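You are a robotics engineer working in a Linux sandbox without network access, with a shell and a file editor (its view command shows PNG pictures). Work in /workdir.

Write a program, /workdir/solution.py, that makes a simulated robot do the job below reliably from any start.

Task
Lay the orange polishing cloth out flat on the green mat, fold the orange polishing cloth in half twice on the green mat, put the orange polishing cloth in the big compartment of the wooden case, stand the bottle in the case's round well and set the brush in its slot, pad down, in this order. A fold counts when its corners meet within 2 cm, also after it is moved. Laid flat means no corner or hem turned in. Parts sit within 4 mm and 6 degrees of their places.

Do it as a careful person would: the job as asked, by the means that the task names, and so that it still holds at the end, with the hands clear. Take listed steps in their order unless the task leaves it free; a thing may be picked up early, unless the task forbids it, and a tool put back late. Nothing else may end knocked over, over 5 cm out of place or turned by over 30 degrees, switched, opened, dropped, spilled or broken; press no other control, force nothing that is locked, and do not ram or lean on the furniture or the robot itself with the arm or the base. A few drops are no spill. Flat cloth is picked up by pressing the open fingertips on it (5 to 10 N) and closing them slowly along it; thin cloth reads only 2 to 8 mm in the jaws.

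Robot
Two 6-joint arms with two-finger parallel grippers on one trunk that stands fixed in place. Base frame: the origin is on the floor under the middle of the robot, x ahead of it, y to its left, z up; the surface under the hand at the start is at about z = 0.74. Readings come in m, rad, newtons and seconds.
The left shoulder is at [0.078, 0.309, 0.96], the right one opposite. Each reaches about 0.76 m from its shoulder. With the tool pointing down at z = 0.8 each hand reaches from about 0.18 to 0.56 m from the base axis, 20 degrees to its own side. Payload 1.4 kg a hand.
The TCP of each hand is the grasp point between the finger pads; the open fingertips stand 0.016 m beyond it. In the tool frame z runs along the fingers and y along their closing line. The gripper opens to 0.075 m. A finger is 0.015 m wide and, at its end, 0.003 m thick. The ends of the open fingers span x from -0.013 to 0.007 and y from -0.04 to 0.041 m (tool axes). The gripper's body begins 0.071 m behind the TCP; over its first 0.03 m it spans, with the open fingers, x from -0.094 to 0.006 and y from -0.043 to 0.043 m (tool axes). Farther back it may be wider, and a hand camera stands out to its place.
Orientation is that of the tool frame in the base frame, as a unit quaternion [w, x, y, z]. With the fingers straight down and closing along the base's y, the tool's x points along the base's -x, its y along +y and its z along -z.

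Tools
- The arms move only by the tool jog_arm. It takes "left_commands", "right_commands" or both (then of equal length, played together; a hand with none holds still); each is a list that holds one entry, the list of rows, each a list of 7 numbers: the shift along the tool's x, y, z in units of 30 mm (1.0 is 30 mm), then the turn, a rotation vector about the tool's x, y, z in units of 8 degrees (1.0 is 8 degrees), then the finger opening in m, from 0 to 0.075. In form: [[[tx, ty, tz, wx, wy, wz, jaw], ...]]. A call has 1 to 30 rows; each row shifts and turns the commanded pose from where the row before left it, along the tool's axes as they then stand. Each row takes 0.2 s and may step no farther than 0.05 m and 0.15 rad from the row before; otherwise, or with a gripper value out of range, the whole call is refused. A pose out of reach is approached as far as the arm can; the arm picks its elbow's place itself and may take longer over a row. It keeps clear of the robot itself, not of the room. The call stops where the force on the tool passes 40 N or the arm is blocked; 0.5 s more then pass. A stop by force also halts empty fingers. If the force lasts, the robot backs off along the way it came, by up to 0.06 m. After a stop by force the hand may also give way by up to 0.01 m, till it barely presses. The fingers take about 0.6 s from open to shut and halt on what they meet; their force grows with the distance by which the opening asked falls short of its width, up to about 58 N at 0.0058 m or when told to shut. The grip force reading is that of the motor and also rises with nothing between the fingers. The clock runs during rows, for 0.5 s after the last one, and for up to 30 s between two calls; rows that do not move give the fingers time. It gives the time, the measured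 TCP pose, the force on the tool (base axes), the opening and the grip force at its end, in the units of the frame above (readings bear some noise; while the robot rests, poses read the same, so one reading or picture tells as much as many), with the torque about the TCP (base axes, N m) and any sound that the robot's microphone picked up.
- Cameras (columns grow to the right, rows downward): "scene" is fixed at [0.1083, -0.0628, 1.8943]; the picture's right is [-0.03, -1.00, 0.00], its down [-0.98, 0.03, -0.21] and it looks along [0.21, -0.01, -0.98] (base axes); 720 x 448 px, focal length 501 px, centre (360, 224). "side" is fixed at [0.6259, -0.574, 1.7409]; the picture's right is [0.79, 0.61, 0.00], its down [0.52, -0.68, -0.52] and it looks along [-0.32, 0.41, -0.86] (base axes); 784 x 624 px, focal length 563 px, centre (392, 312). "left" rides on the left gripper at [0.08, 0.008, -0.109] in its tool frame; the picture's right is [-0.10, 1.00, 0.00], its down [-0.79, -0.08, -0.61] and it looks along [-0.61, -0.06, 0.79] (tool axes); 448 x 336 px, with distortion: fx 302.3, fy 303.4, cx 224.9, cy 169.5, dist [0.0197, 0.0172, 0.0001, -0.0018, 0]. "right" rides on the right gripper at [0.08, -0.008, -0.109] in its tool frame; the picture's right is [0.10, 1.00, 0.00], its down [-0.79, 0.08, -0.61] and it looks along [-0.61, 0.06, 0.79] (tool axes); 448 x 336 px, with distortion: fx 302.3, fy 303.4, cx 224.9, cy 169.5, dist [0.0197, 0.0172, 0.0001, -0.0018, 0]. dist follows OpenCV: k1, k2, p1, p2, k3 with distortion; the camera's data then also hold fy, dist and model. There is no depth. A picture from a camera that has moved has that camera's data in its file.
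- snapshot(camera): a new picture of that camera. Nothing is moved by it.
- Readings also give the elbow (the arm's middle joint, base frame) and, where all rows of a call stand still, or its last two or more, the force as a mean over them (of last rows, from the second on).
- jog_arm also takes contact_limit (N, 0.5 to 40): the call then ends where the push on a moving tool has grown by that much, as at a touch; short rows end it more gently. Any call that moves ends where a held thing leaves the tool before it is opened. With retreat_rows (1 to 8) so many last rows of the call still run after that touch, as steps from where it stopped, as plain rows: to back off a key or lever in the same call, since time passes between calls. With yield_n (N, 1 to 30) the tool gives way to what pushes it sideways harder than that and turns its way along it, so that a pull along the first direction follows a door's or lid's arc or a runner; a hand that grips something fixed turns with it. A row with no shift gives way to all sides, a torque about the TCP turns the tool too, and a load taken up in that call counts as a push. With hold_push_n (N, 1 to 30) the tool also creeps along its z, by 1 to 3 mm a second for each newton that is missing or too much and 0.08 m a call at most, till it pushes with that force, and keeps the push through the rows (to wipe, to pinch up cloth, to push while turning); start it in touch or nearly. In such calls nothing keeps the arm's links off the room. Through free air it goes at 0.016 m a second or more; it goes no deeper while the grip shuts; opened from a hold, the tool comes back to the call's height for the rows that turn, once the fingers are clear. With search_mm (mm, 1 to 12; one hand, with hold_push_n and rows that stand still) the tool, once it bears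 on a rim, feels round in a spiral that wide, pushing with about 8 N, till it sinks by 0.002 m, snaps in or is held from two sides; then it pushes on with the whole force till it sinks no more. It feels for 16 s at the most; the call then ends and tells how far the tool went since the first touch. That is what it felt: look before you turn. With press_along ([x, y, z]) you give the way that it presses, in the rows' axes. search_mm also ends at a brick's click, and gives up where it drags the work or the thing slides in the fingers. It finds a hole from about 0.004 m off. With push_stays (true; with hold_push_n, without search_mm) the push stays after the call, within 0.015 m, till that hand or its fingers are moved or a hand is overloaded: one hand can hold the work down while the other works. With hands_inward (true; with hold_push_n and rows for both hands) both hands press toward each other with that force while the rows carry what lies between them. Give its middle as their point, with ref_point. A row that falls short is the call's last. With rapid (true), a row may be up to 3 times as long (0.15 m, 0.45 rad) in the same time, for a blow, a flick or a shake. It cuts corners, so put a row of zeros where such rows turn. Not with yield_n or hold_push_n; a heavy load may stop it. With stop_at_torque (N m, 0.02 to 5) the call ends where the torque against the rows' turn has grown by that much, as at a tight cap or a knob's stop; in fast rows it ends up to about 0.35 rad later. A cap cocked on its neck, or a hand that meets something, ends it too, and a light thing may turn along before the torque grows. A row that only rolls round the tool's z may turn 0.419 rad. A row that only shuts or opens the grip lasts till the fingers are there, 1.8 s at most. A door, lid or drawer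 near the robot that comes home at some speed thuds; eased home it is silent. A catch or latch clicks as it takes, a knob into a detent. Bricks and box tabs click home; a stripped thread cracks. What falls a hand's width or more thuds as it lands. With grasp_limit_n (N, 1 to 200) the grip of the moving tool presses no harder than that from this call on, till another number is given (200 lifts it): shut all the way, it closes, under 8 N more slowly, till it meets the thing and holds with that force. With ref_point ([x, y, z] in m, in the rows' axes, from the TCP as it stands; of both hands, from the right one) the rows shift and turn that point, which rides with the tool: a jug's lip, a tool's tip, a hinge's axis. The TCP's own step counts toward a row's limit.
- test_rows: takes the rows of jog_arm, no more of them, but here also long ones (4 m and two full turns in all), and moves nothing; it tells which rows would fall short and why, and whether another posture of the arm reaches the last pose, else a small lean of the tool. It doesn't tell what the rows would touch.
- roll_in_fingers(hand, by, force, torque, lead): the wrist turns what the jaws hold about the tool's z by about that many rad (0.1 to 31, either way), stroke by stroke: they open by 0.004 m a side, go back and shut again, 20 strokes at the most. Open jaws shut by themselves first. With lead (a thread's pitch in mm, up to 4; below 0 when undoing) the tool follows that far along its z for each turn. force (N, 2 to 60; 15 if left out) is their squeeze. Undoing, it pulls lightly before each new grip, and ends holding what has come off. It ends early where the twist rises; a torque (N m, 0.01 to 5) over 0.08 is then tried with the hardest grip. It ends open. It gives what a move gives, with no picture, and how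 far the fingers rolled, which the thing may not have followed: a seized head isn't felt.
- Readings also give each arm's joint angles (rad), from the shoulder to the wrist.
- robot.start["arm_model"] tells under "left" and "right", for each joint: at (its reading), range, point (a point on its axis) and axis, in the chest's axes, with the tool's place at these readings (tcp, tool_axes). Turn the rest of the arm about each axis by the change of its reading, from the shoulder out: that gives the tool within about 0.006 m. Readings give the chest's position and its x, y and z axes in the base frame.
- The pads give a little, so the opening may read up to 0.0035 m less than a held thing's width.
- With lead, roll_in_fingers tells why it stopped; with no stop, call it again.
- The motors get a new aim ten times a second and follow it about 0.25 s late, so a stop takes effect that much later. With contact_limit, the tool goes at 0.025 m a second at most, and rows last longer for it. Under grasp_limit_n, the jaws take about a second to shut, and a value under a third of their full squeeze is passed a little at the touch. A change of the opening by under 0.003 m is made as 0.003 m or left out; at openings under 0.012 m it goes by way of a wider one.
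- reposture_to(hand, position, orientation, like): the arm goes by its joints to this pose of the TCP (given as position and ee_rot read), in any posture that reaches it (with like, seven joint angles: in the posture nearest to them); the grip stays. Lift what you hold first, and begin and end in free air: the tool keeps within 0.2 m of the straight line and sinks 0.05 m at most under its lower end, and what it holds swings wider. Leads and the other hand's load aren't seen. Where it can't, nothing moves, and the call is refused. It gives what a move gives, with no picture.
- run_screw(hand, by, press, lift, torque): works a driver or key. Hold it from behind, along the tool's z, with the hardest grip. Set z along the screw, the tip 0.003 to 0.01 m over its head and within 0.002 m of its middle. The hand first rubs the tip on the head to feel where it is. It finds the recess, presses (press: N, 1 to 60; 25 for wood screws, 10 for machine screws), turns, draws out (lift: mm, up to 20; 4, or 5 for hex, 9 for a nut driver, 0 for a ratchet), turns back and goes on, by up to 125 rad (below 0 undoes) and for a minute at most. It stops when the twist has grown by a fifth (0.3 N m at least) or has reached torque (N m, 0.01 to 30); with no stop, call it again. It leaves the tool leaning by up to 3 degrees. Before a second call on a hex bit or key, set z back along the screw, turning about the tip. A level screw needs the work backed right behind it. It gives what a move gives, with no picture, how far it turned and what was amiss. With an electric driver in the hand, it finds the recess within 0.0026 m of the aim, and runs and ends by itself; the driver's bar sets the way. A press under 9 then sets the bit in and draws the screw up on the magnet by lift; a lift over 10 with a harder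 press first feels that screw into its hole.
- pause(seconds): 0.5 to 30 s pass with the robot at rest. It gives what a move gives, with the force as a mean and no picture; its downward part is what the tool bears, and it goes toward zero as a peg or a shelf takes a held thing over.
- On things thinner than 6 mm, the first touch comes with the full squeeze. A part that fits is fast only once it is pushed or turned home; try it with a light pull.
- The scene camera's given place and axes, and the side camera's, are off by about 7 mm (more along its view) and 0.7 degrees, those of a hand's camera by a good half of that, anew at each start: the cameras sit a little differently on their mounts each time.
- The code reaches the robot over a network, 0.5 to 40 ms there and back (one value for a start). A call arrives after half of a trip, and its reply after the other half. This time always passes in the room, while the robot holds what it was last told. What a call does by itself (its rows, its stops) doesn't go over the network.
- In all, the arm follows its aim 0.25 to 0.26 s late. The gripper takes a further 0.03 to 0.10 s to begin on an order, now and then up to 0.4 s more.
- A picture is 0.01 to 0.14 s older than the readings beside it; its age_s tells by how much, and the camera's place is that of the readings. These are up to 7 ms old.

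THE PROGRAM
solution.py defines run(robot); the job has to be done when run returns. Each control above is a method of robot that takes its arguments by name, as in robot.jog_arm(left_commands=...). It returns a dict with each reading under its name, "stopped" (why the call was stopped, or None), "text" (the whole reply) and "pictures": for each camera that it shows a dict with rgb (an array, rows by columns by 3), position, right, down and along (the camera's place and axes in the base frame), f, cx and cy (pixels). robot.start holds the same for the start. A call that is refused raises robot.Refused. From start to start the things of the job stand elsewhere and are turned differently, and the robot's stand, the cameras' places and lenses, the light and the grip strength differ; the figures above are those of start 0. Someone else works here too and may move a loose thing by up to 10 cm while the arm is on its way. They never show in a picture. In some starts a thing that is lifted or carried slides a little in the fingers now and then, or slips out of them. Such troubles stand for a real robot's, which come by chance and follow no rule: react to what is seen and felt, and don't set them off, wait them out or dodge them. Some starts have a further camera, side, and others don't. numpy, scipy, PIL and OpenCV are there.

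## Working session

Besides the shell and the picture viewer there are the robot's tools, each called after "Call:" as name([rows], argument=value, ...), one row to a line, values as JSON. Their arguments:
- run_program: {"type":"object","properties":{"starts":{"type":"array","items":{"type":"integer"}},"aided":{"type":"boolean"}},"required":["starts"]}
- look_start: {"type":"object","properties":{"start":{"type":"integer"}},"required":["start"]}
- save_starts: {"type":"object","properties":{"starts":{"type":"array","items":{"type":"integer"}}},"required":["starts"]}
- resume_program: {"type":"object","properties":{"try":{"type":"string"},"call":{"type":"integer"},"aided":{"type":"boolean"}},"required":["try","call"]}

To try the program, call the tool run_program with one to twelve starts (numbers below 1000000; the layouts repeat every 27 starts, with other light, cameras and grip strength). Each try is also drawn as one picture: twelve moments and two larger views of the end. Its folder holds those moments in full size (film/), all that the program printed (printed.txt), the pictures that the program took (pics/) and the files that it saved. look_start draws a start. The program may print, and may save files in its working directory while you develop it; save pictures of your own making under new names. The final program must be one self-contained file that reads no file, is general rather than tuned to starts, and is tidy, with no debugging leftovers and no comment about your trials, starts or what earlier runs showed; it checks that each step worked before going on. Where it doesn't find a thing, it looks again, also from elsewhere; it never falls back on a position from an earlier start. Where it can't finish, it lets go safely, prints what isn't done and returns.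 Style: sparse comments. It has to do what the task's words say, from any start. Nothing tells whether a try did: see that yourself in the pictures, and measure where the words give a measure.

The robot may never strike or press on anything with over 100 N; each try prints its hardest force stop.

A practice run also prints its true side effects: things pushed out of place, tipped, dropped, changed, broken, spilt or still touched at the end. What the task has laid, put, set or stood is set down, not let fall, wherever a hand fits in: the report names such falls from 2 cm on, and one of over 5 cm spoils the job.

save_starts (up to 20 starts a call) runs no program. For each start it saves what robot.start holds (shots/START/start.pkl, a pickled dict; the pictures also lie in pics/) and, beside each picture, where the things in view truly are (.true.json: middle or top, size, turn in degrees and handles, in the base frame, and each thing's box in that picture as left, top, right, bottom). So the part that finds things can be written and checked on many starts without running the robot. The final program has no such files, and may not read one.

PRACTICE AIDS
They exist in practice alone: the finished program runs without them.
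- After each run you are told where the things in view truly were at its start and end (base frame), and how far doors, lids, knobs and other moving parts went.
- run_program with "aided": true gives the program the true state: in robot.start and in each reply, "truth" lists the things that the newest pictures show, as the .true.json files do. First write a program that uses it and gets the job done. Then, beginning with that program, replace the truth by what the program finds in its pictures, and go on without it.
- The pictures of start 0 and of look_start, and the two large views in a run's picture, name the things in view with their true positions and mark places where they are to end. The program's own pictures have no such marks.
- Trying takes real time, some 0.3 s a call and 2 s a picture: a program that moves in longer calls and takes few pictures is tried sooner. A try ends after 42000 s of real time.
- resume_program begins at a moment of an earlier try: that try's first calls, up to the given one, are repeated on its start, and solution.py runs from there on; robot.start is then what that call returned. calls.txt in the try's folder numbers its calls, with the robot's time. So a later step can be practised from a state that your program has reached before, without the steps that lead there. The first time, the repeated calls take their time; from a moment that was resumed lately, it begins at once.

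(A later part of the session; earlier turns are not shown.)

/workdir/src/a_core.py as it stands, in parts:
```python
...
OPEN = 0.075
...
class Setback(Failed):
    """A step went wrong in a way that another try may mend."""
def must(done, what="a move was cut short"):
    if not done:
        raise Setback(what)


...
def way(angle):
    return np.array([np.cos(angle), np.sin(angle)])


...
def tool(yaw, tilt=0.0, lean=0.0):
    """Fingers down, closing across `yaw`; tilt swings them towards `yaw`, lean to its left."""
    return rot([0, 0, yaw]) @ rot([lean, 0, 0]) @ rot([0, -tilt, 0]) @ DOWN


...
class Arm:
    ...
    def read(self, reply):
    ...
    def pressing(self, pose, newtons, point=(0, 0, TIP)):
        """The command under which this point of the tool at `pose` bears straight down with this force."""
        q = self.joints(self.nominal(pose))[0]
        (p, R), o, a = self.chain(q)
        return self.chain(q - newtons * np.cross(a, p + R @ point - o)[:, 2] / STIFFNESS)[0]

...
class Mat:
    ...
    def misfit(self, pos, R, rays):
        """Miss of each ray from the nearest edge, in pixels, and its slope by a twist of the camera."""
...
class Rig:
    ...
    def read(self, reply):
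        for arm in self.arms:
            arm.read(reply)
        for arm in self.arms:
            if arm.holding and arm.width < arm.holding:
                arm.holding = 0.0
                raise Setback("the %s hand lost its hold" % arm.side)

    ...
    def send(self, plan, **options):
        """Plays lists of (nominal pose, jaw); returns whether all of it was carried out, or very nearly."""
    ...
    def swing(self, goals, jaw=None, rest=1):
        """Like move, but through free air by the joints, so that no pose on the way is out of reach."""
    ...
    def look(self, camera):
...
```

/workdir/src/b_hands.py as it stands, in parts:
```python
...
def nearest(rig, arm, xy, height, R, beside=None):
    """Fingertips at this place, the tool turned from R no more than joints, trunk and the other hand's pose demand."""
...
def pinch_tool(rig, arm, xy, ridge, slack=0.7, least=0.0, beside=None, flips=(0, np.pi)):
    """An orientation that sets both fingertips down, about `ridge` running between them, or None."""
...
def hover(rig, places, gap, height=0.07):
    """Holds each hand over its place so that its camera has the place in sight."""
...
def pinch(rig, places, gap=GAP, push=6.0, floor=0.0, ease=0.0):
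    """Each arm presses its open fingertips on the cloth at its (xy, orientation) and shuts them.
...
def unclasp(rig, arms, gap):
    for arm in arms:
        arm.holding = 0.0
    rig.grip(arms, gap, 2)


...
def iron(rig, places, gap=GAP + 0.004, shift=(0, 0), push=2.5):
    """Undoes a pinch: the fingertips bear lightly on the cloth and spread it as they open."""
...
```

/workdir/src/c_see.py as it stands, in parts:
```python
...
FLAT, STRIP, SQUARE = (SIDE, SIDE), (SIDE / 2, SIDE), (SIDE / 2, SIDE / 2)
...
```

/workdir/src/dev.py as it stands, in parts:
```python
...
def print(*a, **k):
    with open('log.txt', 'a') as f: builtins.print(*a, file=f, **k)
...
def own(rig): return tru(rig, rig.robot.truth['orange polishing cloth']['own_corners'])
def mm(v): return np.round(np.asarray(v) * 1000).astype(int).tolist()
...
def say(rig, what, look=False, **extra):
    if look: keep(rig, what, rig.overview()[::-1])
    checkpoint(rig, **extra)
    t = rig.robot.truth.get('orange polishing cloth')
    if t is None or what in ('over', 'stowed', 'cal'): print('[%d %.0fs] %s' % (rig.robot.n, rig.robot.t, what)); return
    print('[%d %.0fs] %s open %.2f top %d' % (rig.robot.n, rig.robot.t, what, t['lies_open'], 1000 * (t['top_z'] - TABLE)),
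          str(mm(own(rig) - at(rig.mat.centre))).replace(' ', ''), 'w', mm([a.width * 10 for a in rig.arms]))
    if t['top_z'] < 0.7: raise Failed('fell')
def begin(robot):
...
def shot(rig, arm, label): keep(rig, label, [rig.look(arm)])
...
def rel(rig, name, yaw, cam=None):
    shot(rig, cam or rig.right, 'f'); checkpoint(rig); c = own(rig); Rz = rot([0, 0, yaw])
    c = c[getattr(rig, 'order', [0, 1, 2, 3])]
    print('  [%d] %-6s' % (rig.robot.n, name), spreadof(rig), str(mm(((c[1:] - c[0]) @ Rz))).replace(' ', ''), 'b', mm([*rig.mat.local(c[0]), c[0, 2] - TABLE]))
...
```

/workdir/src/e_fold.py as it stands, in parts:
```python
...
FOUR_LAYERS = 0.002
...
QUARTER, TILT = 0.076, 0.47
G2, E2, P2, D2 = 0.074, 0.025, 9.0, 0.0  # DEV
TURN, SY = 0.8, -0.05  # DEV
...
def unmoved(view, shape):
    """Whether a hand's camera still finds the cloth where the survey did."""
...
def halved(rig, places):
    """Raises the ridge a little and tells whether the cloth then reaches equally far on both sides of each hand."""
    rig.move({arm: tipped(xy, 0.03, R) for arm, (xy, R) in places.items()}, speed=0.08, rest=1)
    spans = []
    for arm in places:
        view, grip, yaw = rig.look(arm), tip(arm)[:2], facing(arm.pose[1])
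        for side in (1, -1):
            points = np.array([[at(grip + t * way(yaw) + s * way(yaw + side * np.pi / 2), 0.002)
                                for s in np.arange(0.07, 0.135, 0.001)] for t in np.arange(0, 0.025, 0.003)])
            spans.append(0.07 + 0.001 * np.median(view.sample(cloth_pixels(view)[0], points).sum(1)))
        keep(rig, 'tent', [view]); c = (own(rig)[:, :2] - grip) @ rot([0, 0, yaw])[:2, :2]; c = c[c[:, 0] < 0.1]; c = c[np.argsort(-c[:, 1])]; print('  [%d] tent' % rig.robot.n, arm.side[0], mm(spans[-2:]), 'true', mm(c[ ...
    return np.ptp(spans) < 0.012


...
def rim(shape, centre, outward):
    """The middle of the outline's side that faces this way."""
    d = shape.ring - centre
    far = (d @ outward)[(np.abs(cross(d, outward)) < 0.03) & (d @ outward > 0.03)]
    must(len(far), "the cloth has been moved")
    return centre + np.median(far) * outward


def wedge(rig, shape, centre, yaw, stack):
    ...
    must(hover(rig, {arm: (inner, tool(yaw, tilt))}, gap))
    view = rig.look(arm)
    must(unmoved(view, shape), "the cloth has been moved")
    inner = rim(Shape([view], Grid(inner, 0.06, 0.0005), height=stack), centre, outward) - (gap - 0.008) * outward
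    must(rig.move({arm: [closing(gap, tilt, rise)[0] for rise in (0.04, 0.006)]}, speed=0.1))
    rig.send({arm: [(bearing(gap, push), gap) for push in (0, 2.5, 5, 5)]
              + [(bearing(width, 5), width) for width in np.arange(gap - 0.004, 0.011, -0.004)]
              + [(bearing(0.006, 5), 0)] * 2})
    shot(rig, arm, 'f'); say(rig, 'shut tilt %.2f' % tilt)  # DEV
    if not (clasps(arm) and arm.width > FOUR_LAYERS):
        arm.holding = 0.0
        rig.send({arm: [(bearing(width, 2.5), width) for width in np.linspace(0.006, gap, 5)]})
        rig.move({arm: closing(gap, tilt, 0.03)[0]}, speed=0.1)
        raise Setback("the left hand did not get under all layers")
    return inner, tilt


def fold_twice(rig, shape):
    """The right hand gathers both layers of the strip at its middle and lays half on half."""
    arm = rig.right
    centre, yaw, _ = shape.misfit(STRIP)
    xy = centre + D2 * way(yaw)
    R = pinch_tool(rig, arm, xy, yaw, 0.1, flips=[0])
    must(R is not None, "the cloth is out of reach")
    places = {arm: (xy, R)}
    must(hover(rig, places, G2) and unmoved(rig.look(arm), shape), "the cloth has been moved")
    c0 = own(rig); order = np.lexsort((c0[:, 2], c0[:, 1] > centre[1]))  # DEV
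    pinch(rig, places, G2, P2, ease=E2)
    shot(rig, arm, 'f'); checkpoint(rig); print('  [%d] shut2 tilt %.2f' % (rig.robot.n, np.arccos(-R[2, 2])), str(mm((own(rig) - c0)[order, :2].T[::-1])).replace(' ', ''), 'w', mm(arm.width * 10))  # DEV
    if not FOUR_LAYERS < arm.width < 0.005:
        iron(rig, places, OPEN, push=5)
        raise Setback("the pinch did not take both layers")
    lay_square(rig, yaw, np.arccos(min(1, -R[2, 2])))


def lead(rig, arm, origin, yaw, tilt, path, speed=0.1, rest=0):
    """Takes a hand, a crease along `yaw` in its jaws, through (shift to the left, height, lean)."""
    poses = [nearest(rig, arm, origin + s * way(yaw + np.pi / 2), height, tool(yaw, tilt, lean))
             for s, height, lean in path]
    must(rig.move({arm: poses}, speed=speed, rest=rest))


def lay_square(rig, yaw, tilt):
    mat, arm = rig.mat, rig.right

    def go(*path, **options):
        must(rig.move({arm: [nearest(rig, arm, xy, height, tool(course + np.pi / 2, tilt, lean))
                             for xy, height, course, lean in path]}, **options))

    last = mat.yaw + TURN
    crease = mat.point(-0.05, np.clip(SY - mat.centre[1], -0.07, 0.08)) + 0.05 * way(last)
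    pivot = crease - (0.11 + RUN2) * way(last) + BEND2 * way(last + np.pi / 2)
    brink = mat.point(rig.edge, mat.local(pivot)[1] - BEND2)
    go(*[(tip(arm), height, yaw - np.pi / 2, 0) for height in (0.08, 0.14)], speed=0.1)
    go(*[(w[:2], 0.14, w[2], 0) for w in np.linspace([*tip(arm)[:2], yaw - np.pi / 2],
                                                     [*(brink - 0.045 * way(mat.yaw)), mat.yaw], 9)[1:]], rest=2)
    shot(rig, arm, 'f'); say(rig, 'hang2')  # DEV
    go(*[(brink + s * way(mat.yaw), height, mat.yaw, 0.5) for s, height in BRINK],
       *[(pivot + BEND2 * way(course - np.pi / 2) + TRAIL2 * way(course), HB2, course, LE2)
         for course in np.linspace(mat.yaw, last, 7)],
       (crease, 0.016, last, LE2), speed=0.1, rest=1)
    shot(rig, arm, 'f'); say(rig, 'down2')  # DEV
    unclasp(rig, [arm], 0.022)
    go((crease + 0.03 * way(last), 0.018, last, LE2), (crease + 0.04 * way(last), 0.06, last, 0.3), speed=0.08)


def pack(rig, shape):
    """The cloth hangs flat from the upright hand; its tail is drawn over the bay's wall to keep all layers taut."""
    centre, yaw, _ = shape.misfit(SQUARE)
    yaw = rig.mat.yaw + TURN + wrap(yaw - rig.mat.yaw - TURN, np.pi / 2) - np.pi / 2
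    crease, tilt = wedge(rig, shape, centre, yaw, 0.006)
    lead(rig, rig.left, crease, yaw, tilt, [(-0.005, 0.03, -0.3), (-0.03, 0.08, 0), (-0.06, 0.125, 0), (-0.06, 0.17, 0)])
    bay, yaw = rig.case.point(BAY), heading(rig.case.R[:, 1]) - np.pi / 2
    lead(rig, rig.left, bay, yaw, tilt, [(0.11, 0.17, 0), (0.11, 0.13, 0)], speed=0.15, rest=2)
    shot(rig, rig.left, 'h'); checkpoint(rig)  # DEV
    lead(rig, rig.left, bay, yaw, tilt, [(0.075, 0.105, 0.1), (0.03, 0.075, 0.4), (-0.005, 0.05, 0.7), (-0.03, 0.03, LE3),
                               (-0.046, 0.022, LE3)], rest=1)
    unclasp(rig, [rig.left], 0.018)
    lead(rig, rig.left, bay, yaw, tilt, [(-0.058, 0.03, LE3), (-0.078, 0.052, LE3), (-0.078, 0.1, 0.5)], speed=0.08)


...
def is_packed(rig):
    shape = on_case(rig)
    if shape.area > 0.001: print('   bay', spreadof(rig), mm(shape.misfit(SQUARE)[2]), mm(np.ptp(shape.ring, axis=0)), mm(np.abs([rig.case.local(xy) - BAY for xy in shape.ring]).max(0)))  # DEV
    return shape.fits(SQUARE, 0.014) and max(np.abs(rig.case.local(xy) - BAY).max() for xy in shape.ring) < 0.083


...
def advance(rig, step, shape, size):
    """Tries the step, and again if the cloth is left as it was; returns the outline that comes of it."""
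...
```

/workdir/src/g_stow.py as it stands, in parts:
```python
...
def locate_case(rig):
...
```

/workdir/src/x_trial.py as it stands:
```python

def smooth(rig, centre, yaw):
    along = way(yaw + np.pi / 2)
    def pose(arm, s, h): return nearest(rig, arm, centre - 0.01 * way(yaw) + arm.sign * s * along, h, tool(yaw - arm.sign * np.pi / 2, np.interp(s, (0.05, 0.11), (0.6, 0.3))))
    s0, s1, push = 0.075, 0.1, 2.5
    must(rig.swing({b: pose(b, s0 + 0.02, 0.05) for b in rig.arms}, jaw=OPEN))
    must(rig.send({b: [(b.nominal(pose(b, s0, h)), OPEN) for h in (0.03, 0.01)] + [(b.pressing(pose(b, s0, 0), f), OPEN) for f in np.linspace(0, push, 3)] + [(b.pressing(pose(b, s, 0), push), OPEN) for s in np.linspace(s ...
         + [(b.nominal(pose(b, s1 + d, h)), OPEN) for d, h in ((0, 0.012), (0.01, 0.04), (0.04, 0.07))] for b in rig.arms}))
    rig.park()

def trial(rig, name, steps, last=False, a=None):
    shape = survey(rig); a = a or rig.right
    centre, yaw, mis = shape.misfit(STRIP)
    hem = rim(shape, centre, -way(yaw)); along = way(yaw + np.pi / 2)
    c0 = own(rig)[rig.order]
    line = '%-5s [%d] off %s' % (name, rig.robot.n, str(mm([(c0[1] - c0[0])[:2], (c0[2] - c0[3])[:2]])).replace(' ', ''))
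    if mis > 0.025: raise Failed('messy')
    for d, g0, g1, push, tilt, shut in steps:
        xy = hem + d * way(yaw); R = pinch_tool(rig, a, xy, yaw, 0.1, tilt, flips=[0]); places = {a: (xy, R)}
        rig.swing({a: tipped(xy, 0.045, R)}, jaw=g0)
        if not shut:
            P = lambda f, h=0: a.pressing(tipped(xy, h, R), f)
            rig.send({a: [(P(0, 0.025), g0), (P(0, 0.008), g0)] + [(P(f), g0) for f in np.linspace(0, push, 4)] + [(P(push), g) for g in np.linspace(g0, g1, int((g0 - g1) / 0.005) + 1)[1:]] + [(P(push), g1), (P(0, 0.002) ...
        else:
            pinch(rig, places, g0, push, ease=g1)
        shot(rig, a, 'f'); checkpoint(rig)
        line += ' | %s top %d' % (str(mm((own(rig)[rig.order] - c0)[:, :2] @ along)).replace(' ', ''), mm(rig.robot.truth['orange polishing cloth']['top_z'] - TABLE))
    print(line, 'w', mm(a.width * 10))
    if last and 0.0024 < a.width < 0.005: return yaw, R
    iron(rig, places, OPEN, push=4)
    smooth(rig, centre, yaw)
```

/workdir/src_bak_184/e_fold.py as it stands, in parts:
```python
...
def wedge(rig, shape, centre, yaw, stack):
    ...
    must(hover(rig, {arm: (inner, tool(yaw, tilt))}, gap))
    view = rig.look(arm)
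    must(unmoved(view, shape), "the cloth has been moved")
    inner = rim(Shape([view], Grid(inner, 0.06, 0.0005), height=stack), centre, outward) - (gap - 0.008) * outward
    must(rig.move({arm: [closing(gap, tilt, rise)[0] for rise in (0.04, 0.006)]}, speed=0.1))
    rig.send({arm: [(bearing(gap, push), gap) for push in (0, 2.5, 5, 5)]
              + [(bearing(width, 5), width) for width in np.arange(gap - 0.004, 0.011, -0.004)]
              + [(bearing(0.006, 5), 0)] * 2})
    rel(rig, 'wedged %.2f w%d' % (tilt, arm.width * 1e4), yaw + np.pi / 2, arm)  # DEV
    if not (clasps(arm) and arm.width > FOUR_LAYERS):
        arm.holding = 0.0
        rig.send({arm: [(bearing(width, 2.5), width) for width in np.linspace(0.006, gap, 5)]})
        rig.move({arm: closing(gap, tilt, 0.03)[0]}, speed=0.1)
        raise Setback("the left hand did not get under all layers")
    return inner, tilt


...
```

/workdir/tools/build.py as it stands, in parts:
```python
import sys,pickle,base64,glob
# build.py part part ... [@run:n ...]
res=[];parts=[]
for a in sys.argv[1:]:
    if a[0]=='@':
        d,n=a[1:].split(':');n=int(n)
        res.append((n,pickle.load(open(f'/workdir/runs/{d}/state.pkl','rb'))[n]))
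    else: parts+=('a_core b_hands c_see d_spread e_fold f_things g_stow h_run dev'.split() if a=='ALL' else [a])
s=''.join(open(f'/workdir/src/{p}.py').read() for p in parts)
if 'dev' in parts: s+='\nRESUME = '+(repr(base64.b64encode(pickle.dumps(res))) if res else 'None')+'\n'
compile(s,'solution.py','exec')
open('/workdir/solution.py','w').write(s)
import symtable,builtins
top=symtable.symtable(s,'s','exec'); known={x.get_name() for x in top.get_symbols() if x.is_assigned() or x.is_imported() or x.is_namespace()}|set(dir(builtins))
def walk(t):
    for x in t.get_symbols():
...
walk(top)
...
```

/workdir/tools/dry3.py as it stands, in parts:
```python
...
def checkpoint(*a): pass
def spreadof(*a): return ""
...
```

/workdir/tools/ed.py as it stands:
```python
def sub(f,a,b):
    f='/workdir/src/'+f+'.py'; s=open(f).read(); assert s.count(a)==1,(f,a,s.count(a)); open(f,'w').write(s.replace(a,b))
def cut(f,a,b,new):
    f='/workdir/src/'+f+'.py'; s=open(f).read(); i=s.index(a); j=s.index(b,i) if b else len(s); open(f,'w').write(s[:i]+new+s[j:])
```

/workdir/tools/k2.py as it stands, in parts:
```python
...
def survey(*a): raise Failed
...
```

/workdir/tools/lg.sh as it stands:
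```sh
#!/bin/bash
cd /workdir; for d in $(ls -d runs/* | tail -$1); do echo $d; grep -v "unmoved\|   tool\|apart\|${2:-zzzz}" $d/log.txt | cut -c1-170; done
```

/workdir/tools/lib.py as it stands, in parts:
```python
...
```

View /workdir/view/t.png

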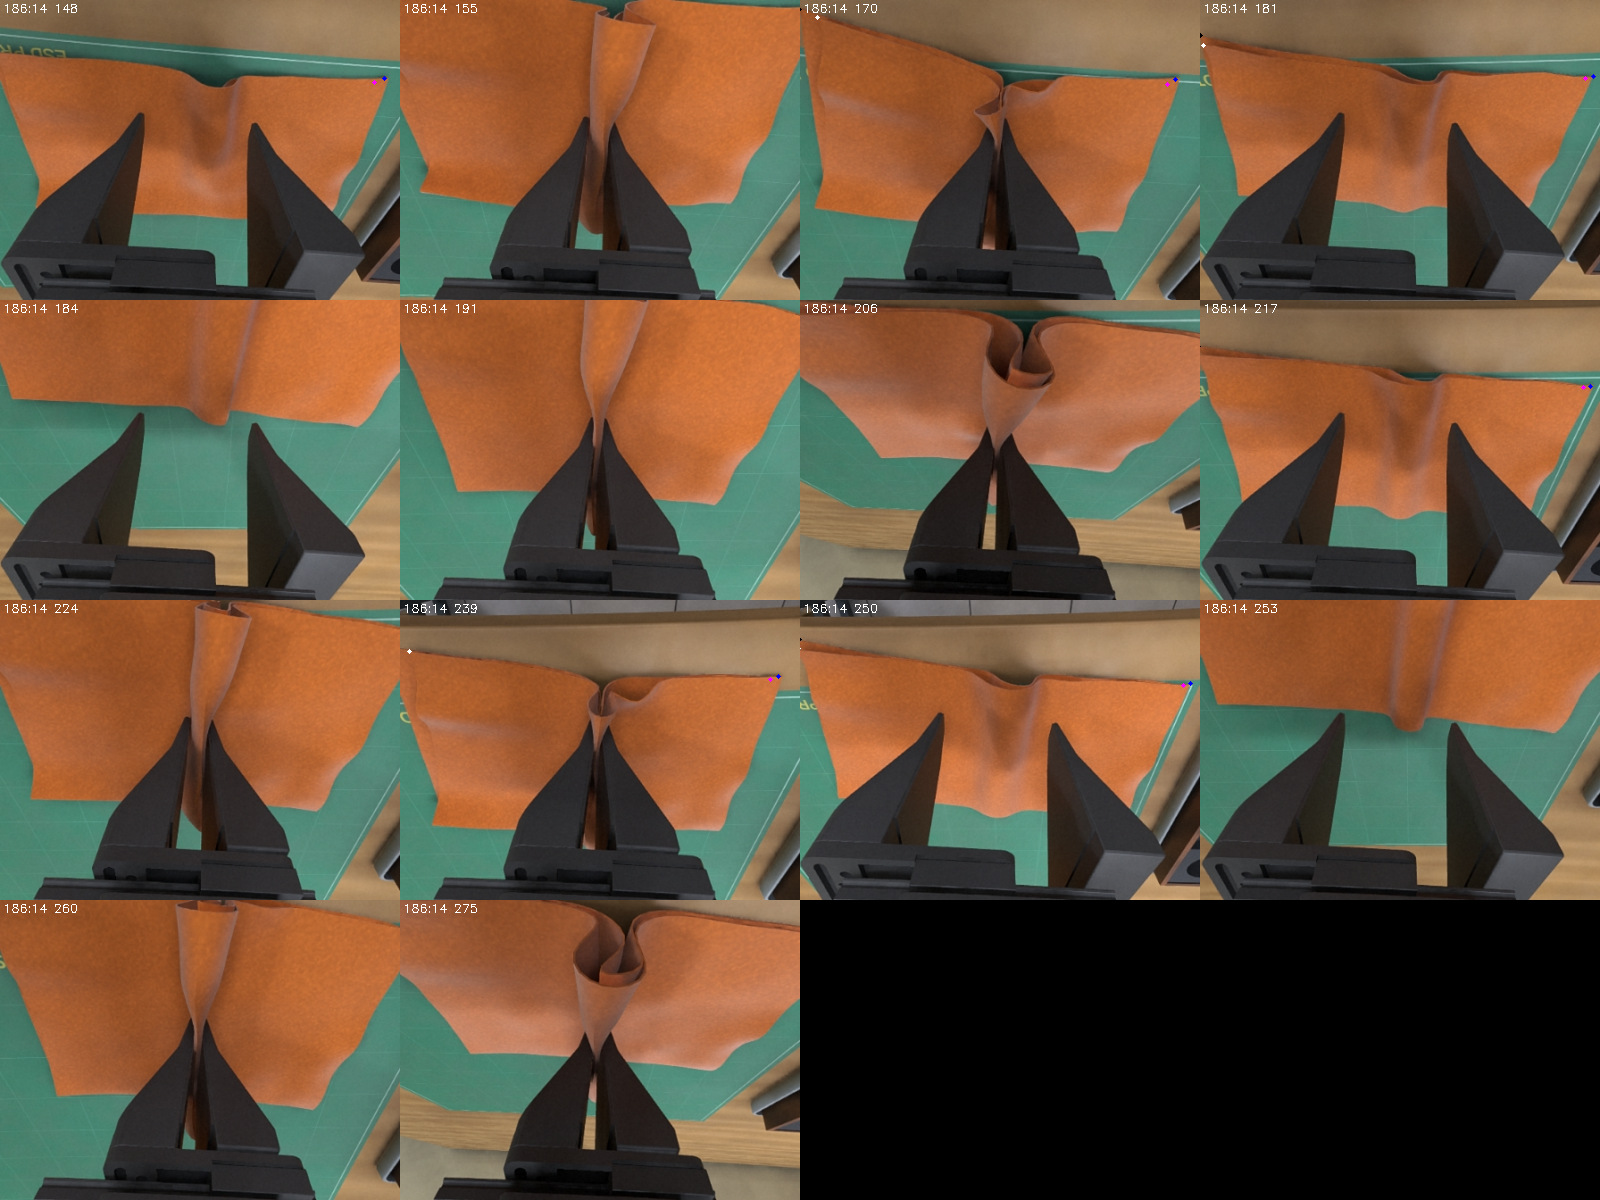

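```bash
cd /workdir && python3 - <<'EOF'
exec(open('tools/ed.py').read())
cut('e_fold','def fold_twice','def lead','''def smooth(rig, centre, yaw):
    """Both hands stroke the strip outwards from its middle."""
    def pose(arm, out, height):
        R = tool(yaw - arm.sign * np.pi / 2, np.interp(out, (0.05, 0.11), (0.6, 0.3)))
        return nearest(rig, arm, centre - 0.01 * way(yaw) + arm.sign * out * way(yaw + np.pi / 2), height, R)

    steps = [(0.075, 0.03, 0), (0.075, 0.01, 0), (0.075, 0, 0), (0.075, 0, 1.2), (0.075, 0, 2.5),
             *[(out, 0, 2.5) for out in np.linspace(0.075, 0.1, 5)], (0.1, 0.012, 0), (0.11, 0.04, 0), (0.14, 0.07, 0)]
    must(rig.swing({arm: pose(arm, 0.095, 0.05) for arm in rig.arms}, jaw=OPEN))
    rig.send({arm: [(arm.pressing(pose(arm, out, height), push), OPEN) for out, height, push in steps] for arm in rig.arms})


def fold_twice(rig, shape):
    """The right hand gathers both layers of the strip at its middle and lays half on half."""
    arm = rig.right
    centre, yaw, _ = shape.misfit(STRIP)
    centre = np.mean([rim(shape, centre, way(yaw + side * np.pi / 2)) for side in (1, -1)], 0)
    R = pinch_tool(rig, arm, centre, yaw, 0.1, T2, flips=[0])
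    must(R is not None, "the cloth is out of reach")
    places = {arm: (centre, R)}
    must(hover(rig, places, G2) and unmoved(rig.look(arm), shape), "the cloth has been moved")
    c0 = own(rig)  # DEV
    pinch(rig, places, G2, P2, ease=E2)
    shot(rig, arm, 'f'); checkpoint(rig); print('  [%d] shut2 g%d tilt %.2f' % (rig.robot.n, G2 * 1000, np.arccos(-R[2, 2])), str(mm((own(rig) - c0)[rig.order, :2].T[::-1])).replace(' ', ''), 'w', mm(arm.width * 10))  # DEV
    if not (FOUR_LAYERS < arm.width < 0.005 and halved(rig, places)) or TRIAL:
        iron(rig, places, OPEN, push=4)
        smooth(rig, centre, yaw)
        raise Setback("the pinch did not take both layers by their middle")
    lay_square(rig, yaw, np.arccos(min(1, -R[2, 2])))


''')
sub('e_fold',"G2, E2, P2, D2 = 0.074, 0.025, 9.0, 0.0  # DEV","G2, E2, P2, T2, TRIAL = 0.06, 0.025, 6.0, 0.45, False  # DEV")
sub('e_fold',"np.arange(0.07, 0.135, 0.001)","np.arange(0.06, 0.135, 0.001)")
sub('e_fold',"spans.append(0.07 +","spans.append(0.06 +")
sub('e_fold',"shot(rig, arm, 'f'); say(rig, 'hang2')","rel(rig, 'hang2', mat.yaw)")
sub('e_fold',"shot(rig, arm, 'f'); say(rig, 'down2')","rel(rig, 'down2', last)")
sub('e_fold',"0.06, last, 0.3), speed=0.08)\n","0.06, last, 0.3), speed=0.08)\n    rel(rig, 'free2', last)  # DEV\n")
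sub('e_fold',"shot(rig, arm, 'f'); say(rig, 'shut tilt %.2f' % tilt)","rel(rig, 'wedged %.2f w%d' % (tilt, arm.width * 1e4), yaw + np.pi / 2, arm)")
sub('e_fold',"shot(rig, rig.left, 'h'); checkpoint(rig)","rel(rig, 'hang', yaw + np.pi / 2, rig.left)")
sub('e_fold',"    unclasp(rig, [rig.left], 0.018)","    rel(rig, 'bay', yaw - np.pi / 2, rig.left)  # DEV\n    unclasp(rig, [rig.left], 0.018)")
EOF
cat > src/exp75.py <<'EOF'
def main(robot):
    global LIMIT
    LIMIT = 3000
    rig = begin(robot)
    shape = survey(rig); say(rig, 'flat')
    shape = advance(rig, fold_once, shape, FLAT)
    shape = advance(rig, fold_twice, shape, STRIP)
    locate_case(rig)
    advance(rig, pack, shape, SQUARE)
    say(rig, 'PACKED %s %s' % (is_packed(rig), spreadof(rig)))
EOF
python3 tools/build.py ALL exp75 @166_start14:117
```

```text
(no output)
```

Call:
resume_program(try="166_start14", call=117, aided=true)

```text
start 14: the program ran to its end; ended at 379 s after 108 calls; force stops 0; side effects: none; picture: runs/187_start14/film.png
truly, at the start (base frame, m): orange polishing cloth middle [0.465, -0.309, 0.757], its own corners [[0.476, -0.193, 0.741], [0.47, -0.289, 0.741], [0.515, -0.383, 0.744], [0.474, -0.254, 0.773]], 24% lying open; green mat top [0.525, -0.055, 0.74], turned -90.0 degrees; big compartment of the wooden case top [0.485, 0.298, 0.75], turned -90.0 degrees; cleaner bottle middle [0.523, 0.543, 0.789], turned -73.0 degrees; record brush middle [0.449, 0.432, 0.76], turned -81.0 degrees; cleaning job tray middle [0.485, 0.31, 0.747], turned -90.0 degrees; wooden case middle [0.485, 0.268, 0.758], turned -90.0 degrees
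truly, at the end (base frame, m): orange polishing cloth middle [0.483, 0.305, 0.754], its own corners [[0.545, 0.359, 0.751], [0.536, 0.37, 0.758], [0.537, 0.372, 0.753], [0.532, 0.37, 0.752]], 26% lying open; green mat top [0.525, -0.055, 0.74], turned -90.0 degrees; big compartment of the wooden case top [0.485, 0.298, 0.75], turned -90.0 degrees; cleaner bottle middle [0.523, 0.543, 0.789], turned -73.0 degrees; record brush middle [0.449, 0.432, 0.76], turned -81.0 degrees; wooden case middle [0.485, 0.268, 0.758], turned -90.0 degrees; cleaning job tray middle [0.485, 0.31, 0.747], turned -90.0 degrees; channel one fader middle [0.484, -0.698, 0.789], slid to 0.0 (shut 0.0, open 0.07); channel two fader middle [0.481, -0.728, 0.789], slid to 0.008 (shut 0.0, open 0.07); channel three fader middle [0.466, -0.755, 0.789], slid to 0.004 (shut 0.0, open 0.07); channel four fader middle [0.451, -0.781, 0.789], slid to 0.0 (shut 0.0, open 0.07)
truly, parts that move: channel one fader slides from 0 (shut) to 70 (open) mm: 0 at the start, 0 to 0 on the way, 0 at the end; channel two fader slides from 0 (shut) to 70 (open) mm: 8 at the start, 8 to 8 on the way, 8 at the end; channel three fader slides from 0 (shut) to 70 (open) mm: 4 at the start, 4 to 4 on the way, 4 at the end; channel four fader slides from 0 (shut) to 70 (open) mm: 0 at the start, 0 to 0 on the way, 0 at the end
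```

Call:
resume_program(try="166_start14", call=117, aided=true)

```text
start 14: the program ran to its end; ended at 320 s after 90 calls; force stops 0; side effects: none; picture: runs/188_start14/film.png
truly, at the start (base frame, m): orange polishing cloth middle [0.465, -0.309, 0.757], its own corners [[0.476, -0.193, 0.741], [0.47, -0.289, 0.741], [0.515, -0.383, 0.744], [0.474, -0.254, 0.773]], 24% lying open; green mat top [0.525, -0.055, 0.74], turned -90.0 degrees; big compartment of the wooden case top [0.485, 0.298, 0.75], turned -90.0 degrees; cleaner bottle middle [0.523, 0.543, 0.789], turned -73.0 degrees; record brush middle [0.449, 0.432, 0.76], turned -81.0 degrees; cleaning job tray middle [0.485, 0.31, 0.747], turned -90.0 degrees; wooden case middle [0.485, 0.268, 0.758], turned -90.0 degrees
truly, at the end (base frame, m): orange polishing cloth middle [0.484, 0.301, 0.753], its own corners [[0.541, 0.362, 0.751], [0.53, 0.367, 0.756], [0.536, 0.368, 0.753], [0.536, 0.366, 0.752]], 27% lying open; green mat top [0.525, -0.055, 0.74], turned -90.0 degrees; big compartment of the wooden case top [0.485, 0.298, 0.75], turned -90.0 degrees; cleaner bottle middle [0.523, 0.543, 0.789], turned -73.0 degrees; record brush middle [0.449, 0.432, 0.76], turned -81.0 degrees; wooden case middle [0.485, 0.268, 0.758], turned -90.0 degrees; cleaning job tray middle [0.485, 0.31, 0.747], turned -90.0 degrees; channel one fader middle [0.484, -0.698, 0.789], slid to 0.0 (shut 0.0, open 0.07); channel two fader middle [0.481, -0.728, 0.789], slid to 0.008 (shut 0.0, open 0.07); channel three fader middle [0.466, -0.755, 0.789], slid to 0.004 (shut 0.0, open 0.07); channel four fader middle [0.451, -0.781, 0.789], slid to 0.0 (shut 0.0, open 0.07)
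truly, parts that move: channel one fader slides from 0 (shut) to 70 (open) mm: 0 at the start, 0 to 0 on the way, 0 at the end; channel two fader slides from 0 (shut) to 70 (open) mm: 8 at the start, 8 to 8 on the way, 8 at the end; channel three fader slides from 0 (shut) to 70 (open) mm: 4 at the start, 4 to 4 on the way, 4 at the end; channel four fader slides from 0 (shut) to 70 (open) mm: 0 at the start, 0 to 0 on the way, 0 at the end
```

```bash
cd /workdir && tools/lg.sh 2; G=1 python3 tools/fp.py f,bay 4 400 187_start14 188_start14
```

```text
runs/187_start14
[122 177s] flat open 1.00 top 9 [[-127,168,1],[-136,-84,7],[118,-93,1],[123,159,2]] w [0, 0]
  [132] tent l [107, 105] true [104, -103] [-43, -48] w 19
  [133] tent r [106, 106] true [105, -106] [-48, -51] w 19
[133 206s] pinched open 0.82 top 43 [[-106,168,1],[-116,-82,8],[94,-93,1],[101,157,2]] w [19, 19]
[143 222s] fold_once [68, 5, 71] open 0.51 top 17 [[-130,163,2],[-134,-88,9],[-128,-93,1],[-128,158,1]] w [252, 248]
   spread 256/256 extents [259, 128] yaw 0.03
  [151] shut2 g60 tilt 0.45 [[-16,-17,23,13],[1,2,10,5]] w 89
  setback fold_twice the pinch did not take both layers by their middle
[161 262s] fold_twice [66, 10, 75] open 0.51 top 16 [[-131,174,2],[-130,-80,7],[-125,-86,1],[-131,169,1]] w [248, 244]
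   spread 260/260 extents [127, 269] yaw 0.01
  [169] shut2 g60 tilt 0.45 [[-14,-14,25,14],[5,5,13,6]] w 81
  setback fold_twice the pinch did not take both layers by their middle
[179 297s] fold_twice [65, 7, 72] open 0.52 top 12 [[-136,182,2],[-126,-71,7],[-126,-76,1],[-135,178,1]] w [248, 248]
   spread 258/258 extents [128, 264] yaw 0.04
  [187] shut2 g60 tilt 0.45 [[-10,-12,24,15],[8,8,12,12]] w 26
  [189] tent r [111, 101] true [109, 107, -98, -112] [-52, -51, -45, -46] w 26
  [192] hang2  33/33 [[-2,-13,10],[28,1,14],[7,-3,-4]] b [-237, -113, 21]
  [194] down2  17/17 [[3,-10,1],[13,-5,-1],[-3,1,-1]] b [-65, -68, 2]
  [197] free2  17/17 [[4,-9,1],[13,-5,-1],[-3,1,-1]] b [-65, -68, 2]
[202 343s] fold_twice [100, 123, 12] open 0.27 top 23 [[-56,-71,3],[-52,-62,1],[-68,-69,1],[-65,-68,2]] w [248, 252]
   spread 17/17 extents [127, 130] yaw 0.61
  [211] wedged 0.60 w26 18/18 [[5,-7,1],[16,-2,-1],[-2,1,-1]] b [-63, -65, 2]
  [214] hang   55/56 [[-29,-14,-5],[24,2,1],[11,1,-4]] b [0, 480, 23]
  [216] bay    17/17 [[11,13,-1],[-1,4,6],[-3,5,1]] b [7, 424, 12]
[223 377s] pack [266, 135, 108] open 0.26 top 34 [[23,414,11],[14,425,18],[15,427,13],[10,425,12]] w [252, 252]
   spread 17/17 extents [169, 34] yaw -0.11
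   bay 17/17 6 [137, 138] [70, 73]
[225 379s] PACKED True 17/17 open 0.26 top 34 [[23,414,11],[14,425,18],[15,427,13],[10,425,12]] w [751, 252]
runs/188_start14
[122 177s] flat open 1.00 top 9 [[-127,168,1],[-136,-84,7],[118,-93,1],[123,159,2]] w [0, 0]
  [132] tent l [108, 105] true [105, -103] [-44, -48] w 19
  [133] tent r [106, 107] true [104, -105] [-49, -51] w 19
[133 192s] pinched open 0.82 top 42 [[-107,168,1],[-116,-83,8],[93,-93,1],[101,157,2]] w [19, 19]
[143 208s] fold_once [68, 6, 70] open 0.51 top 17 [[-128,163,2],[-134,-89,9],[-128,-94,1],[-126,159,1]] w [252, 252]
   spread 257/257 extents [260, 128] yaw -0.07
  [151] shut2 g60 tilt 0.45 [[-14,-15,21,14],[3,4,3,4]] w 100
  setback fold_twice the pinch did not take both layers by their middle
[161 244s] fold_twice [69, 8, 73] open 0.52 top 17 [[-127,181,1],[-134,-74,9],[-128,-80,1],[-128,175,1]] w [248, 252]
   spread 261/261 extents [266, 129] yaw -0.03
  [169] shut2 g60 tilt 0.45 [[-12,-13,28,17],[5,6,13,10]] w 26
  [171] tent r [112, 101] true [110, 105, -93, -110] [-54, -55, -46, -42] w 26
  [174] hang2  41/41 [[-5,-5,3],[29,18,9],[1,1,-3]] b [-227, -119, 25]
  [176] down2  15/15 [[-1,-4,0],[9,7,-2],[-1,4,-1]] b [-45, -70, 2]
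  [179] free2  13/13 [[0,-3,0],[9,7,-2],[-1,4,-1]] b [-45, -70, 2]
[184 286s] fold_twice [103, 122, 12] open 0.27 top 26 [[-43,-72,2],[-44,-59,0],[-49,-68,1],[-45,-70,2]] w [248, 255]
   spread 13/13 extents [124, 135] yaw 0.73
  [193] wedged 0.55 w30 13/13 [[0,-3,0],[10,6,-2],[-2,3,-1]] b [-43, -65, 2]
  [196] hang   32/37 [[1,-4,4],[24,18,21],[3,-2,-2]] b [4, 470, 12]
  [198] bay    11/12 [[3,5,-1],[1,-6,4],[-3,0,1]] b [11, 420, 12]
[205 318s] pack [284, 194, 109] open 0.27 top 26 [[19,417,11],[8,422,16],[14,423,13],[14,421,12]] w [248, 255]
   spread 12/13 extents [140, 32] yaw -0.07
   bay 12/13 7 [148, 141] [76, 72]
[207 320s] PACKED True 12/13 open 0.27 top 26 [[19,417,11],[8,422,16],[14,423,13],[14,421,12]] w [747, 255]
```

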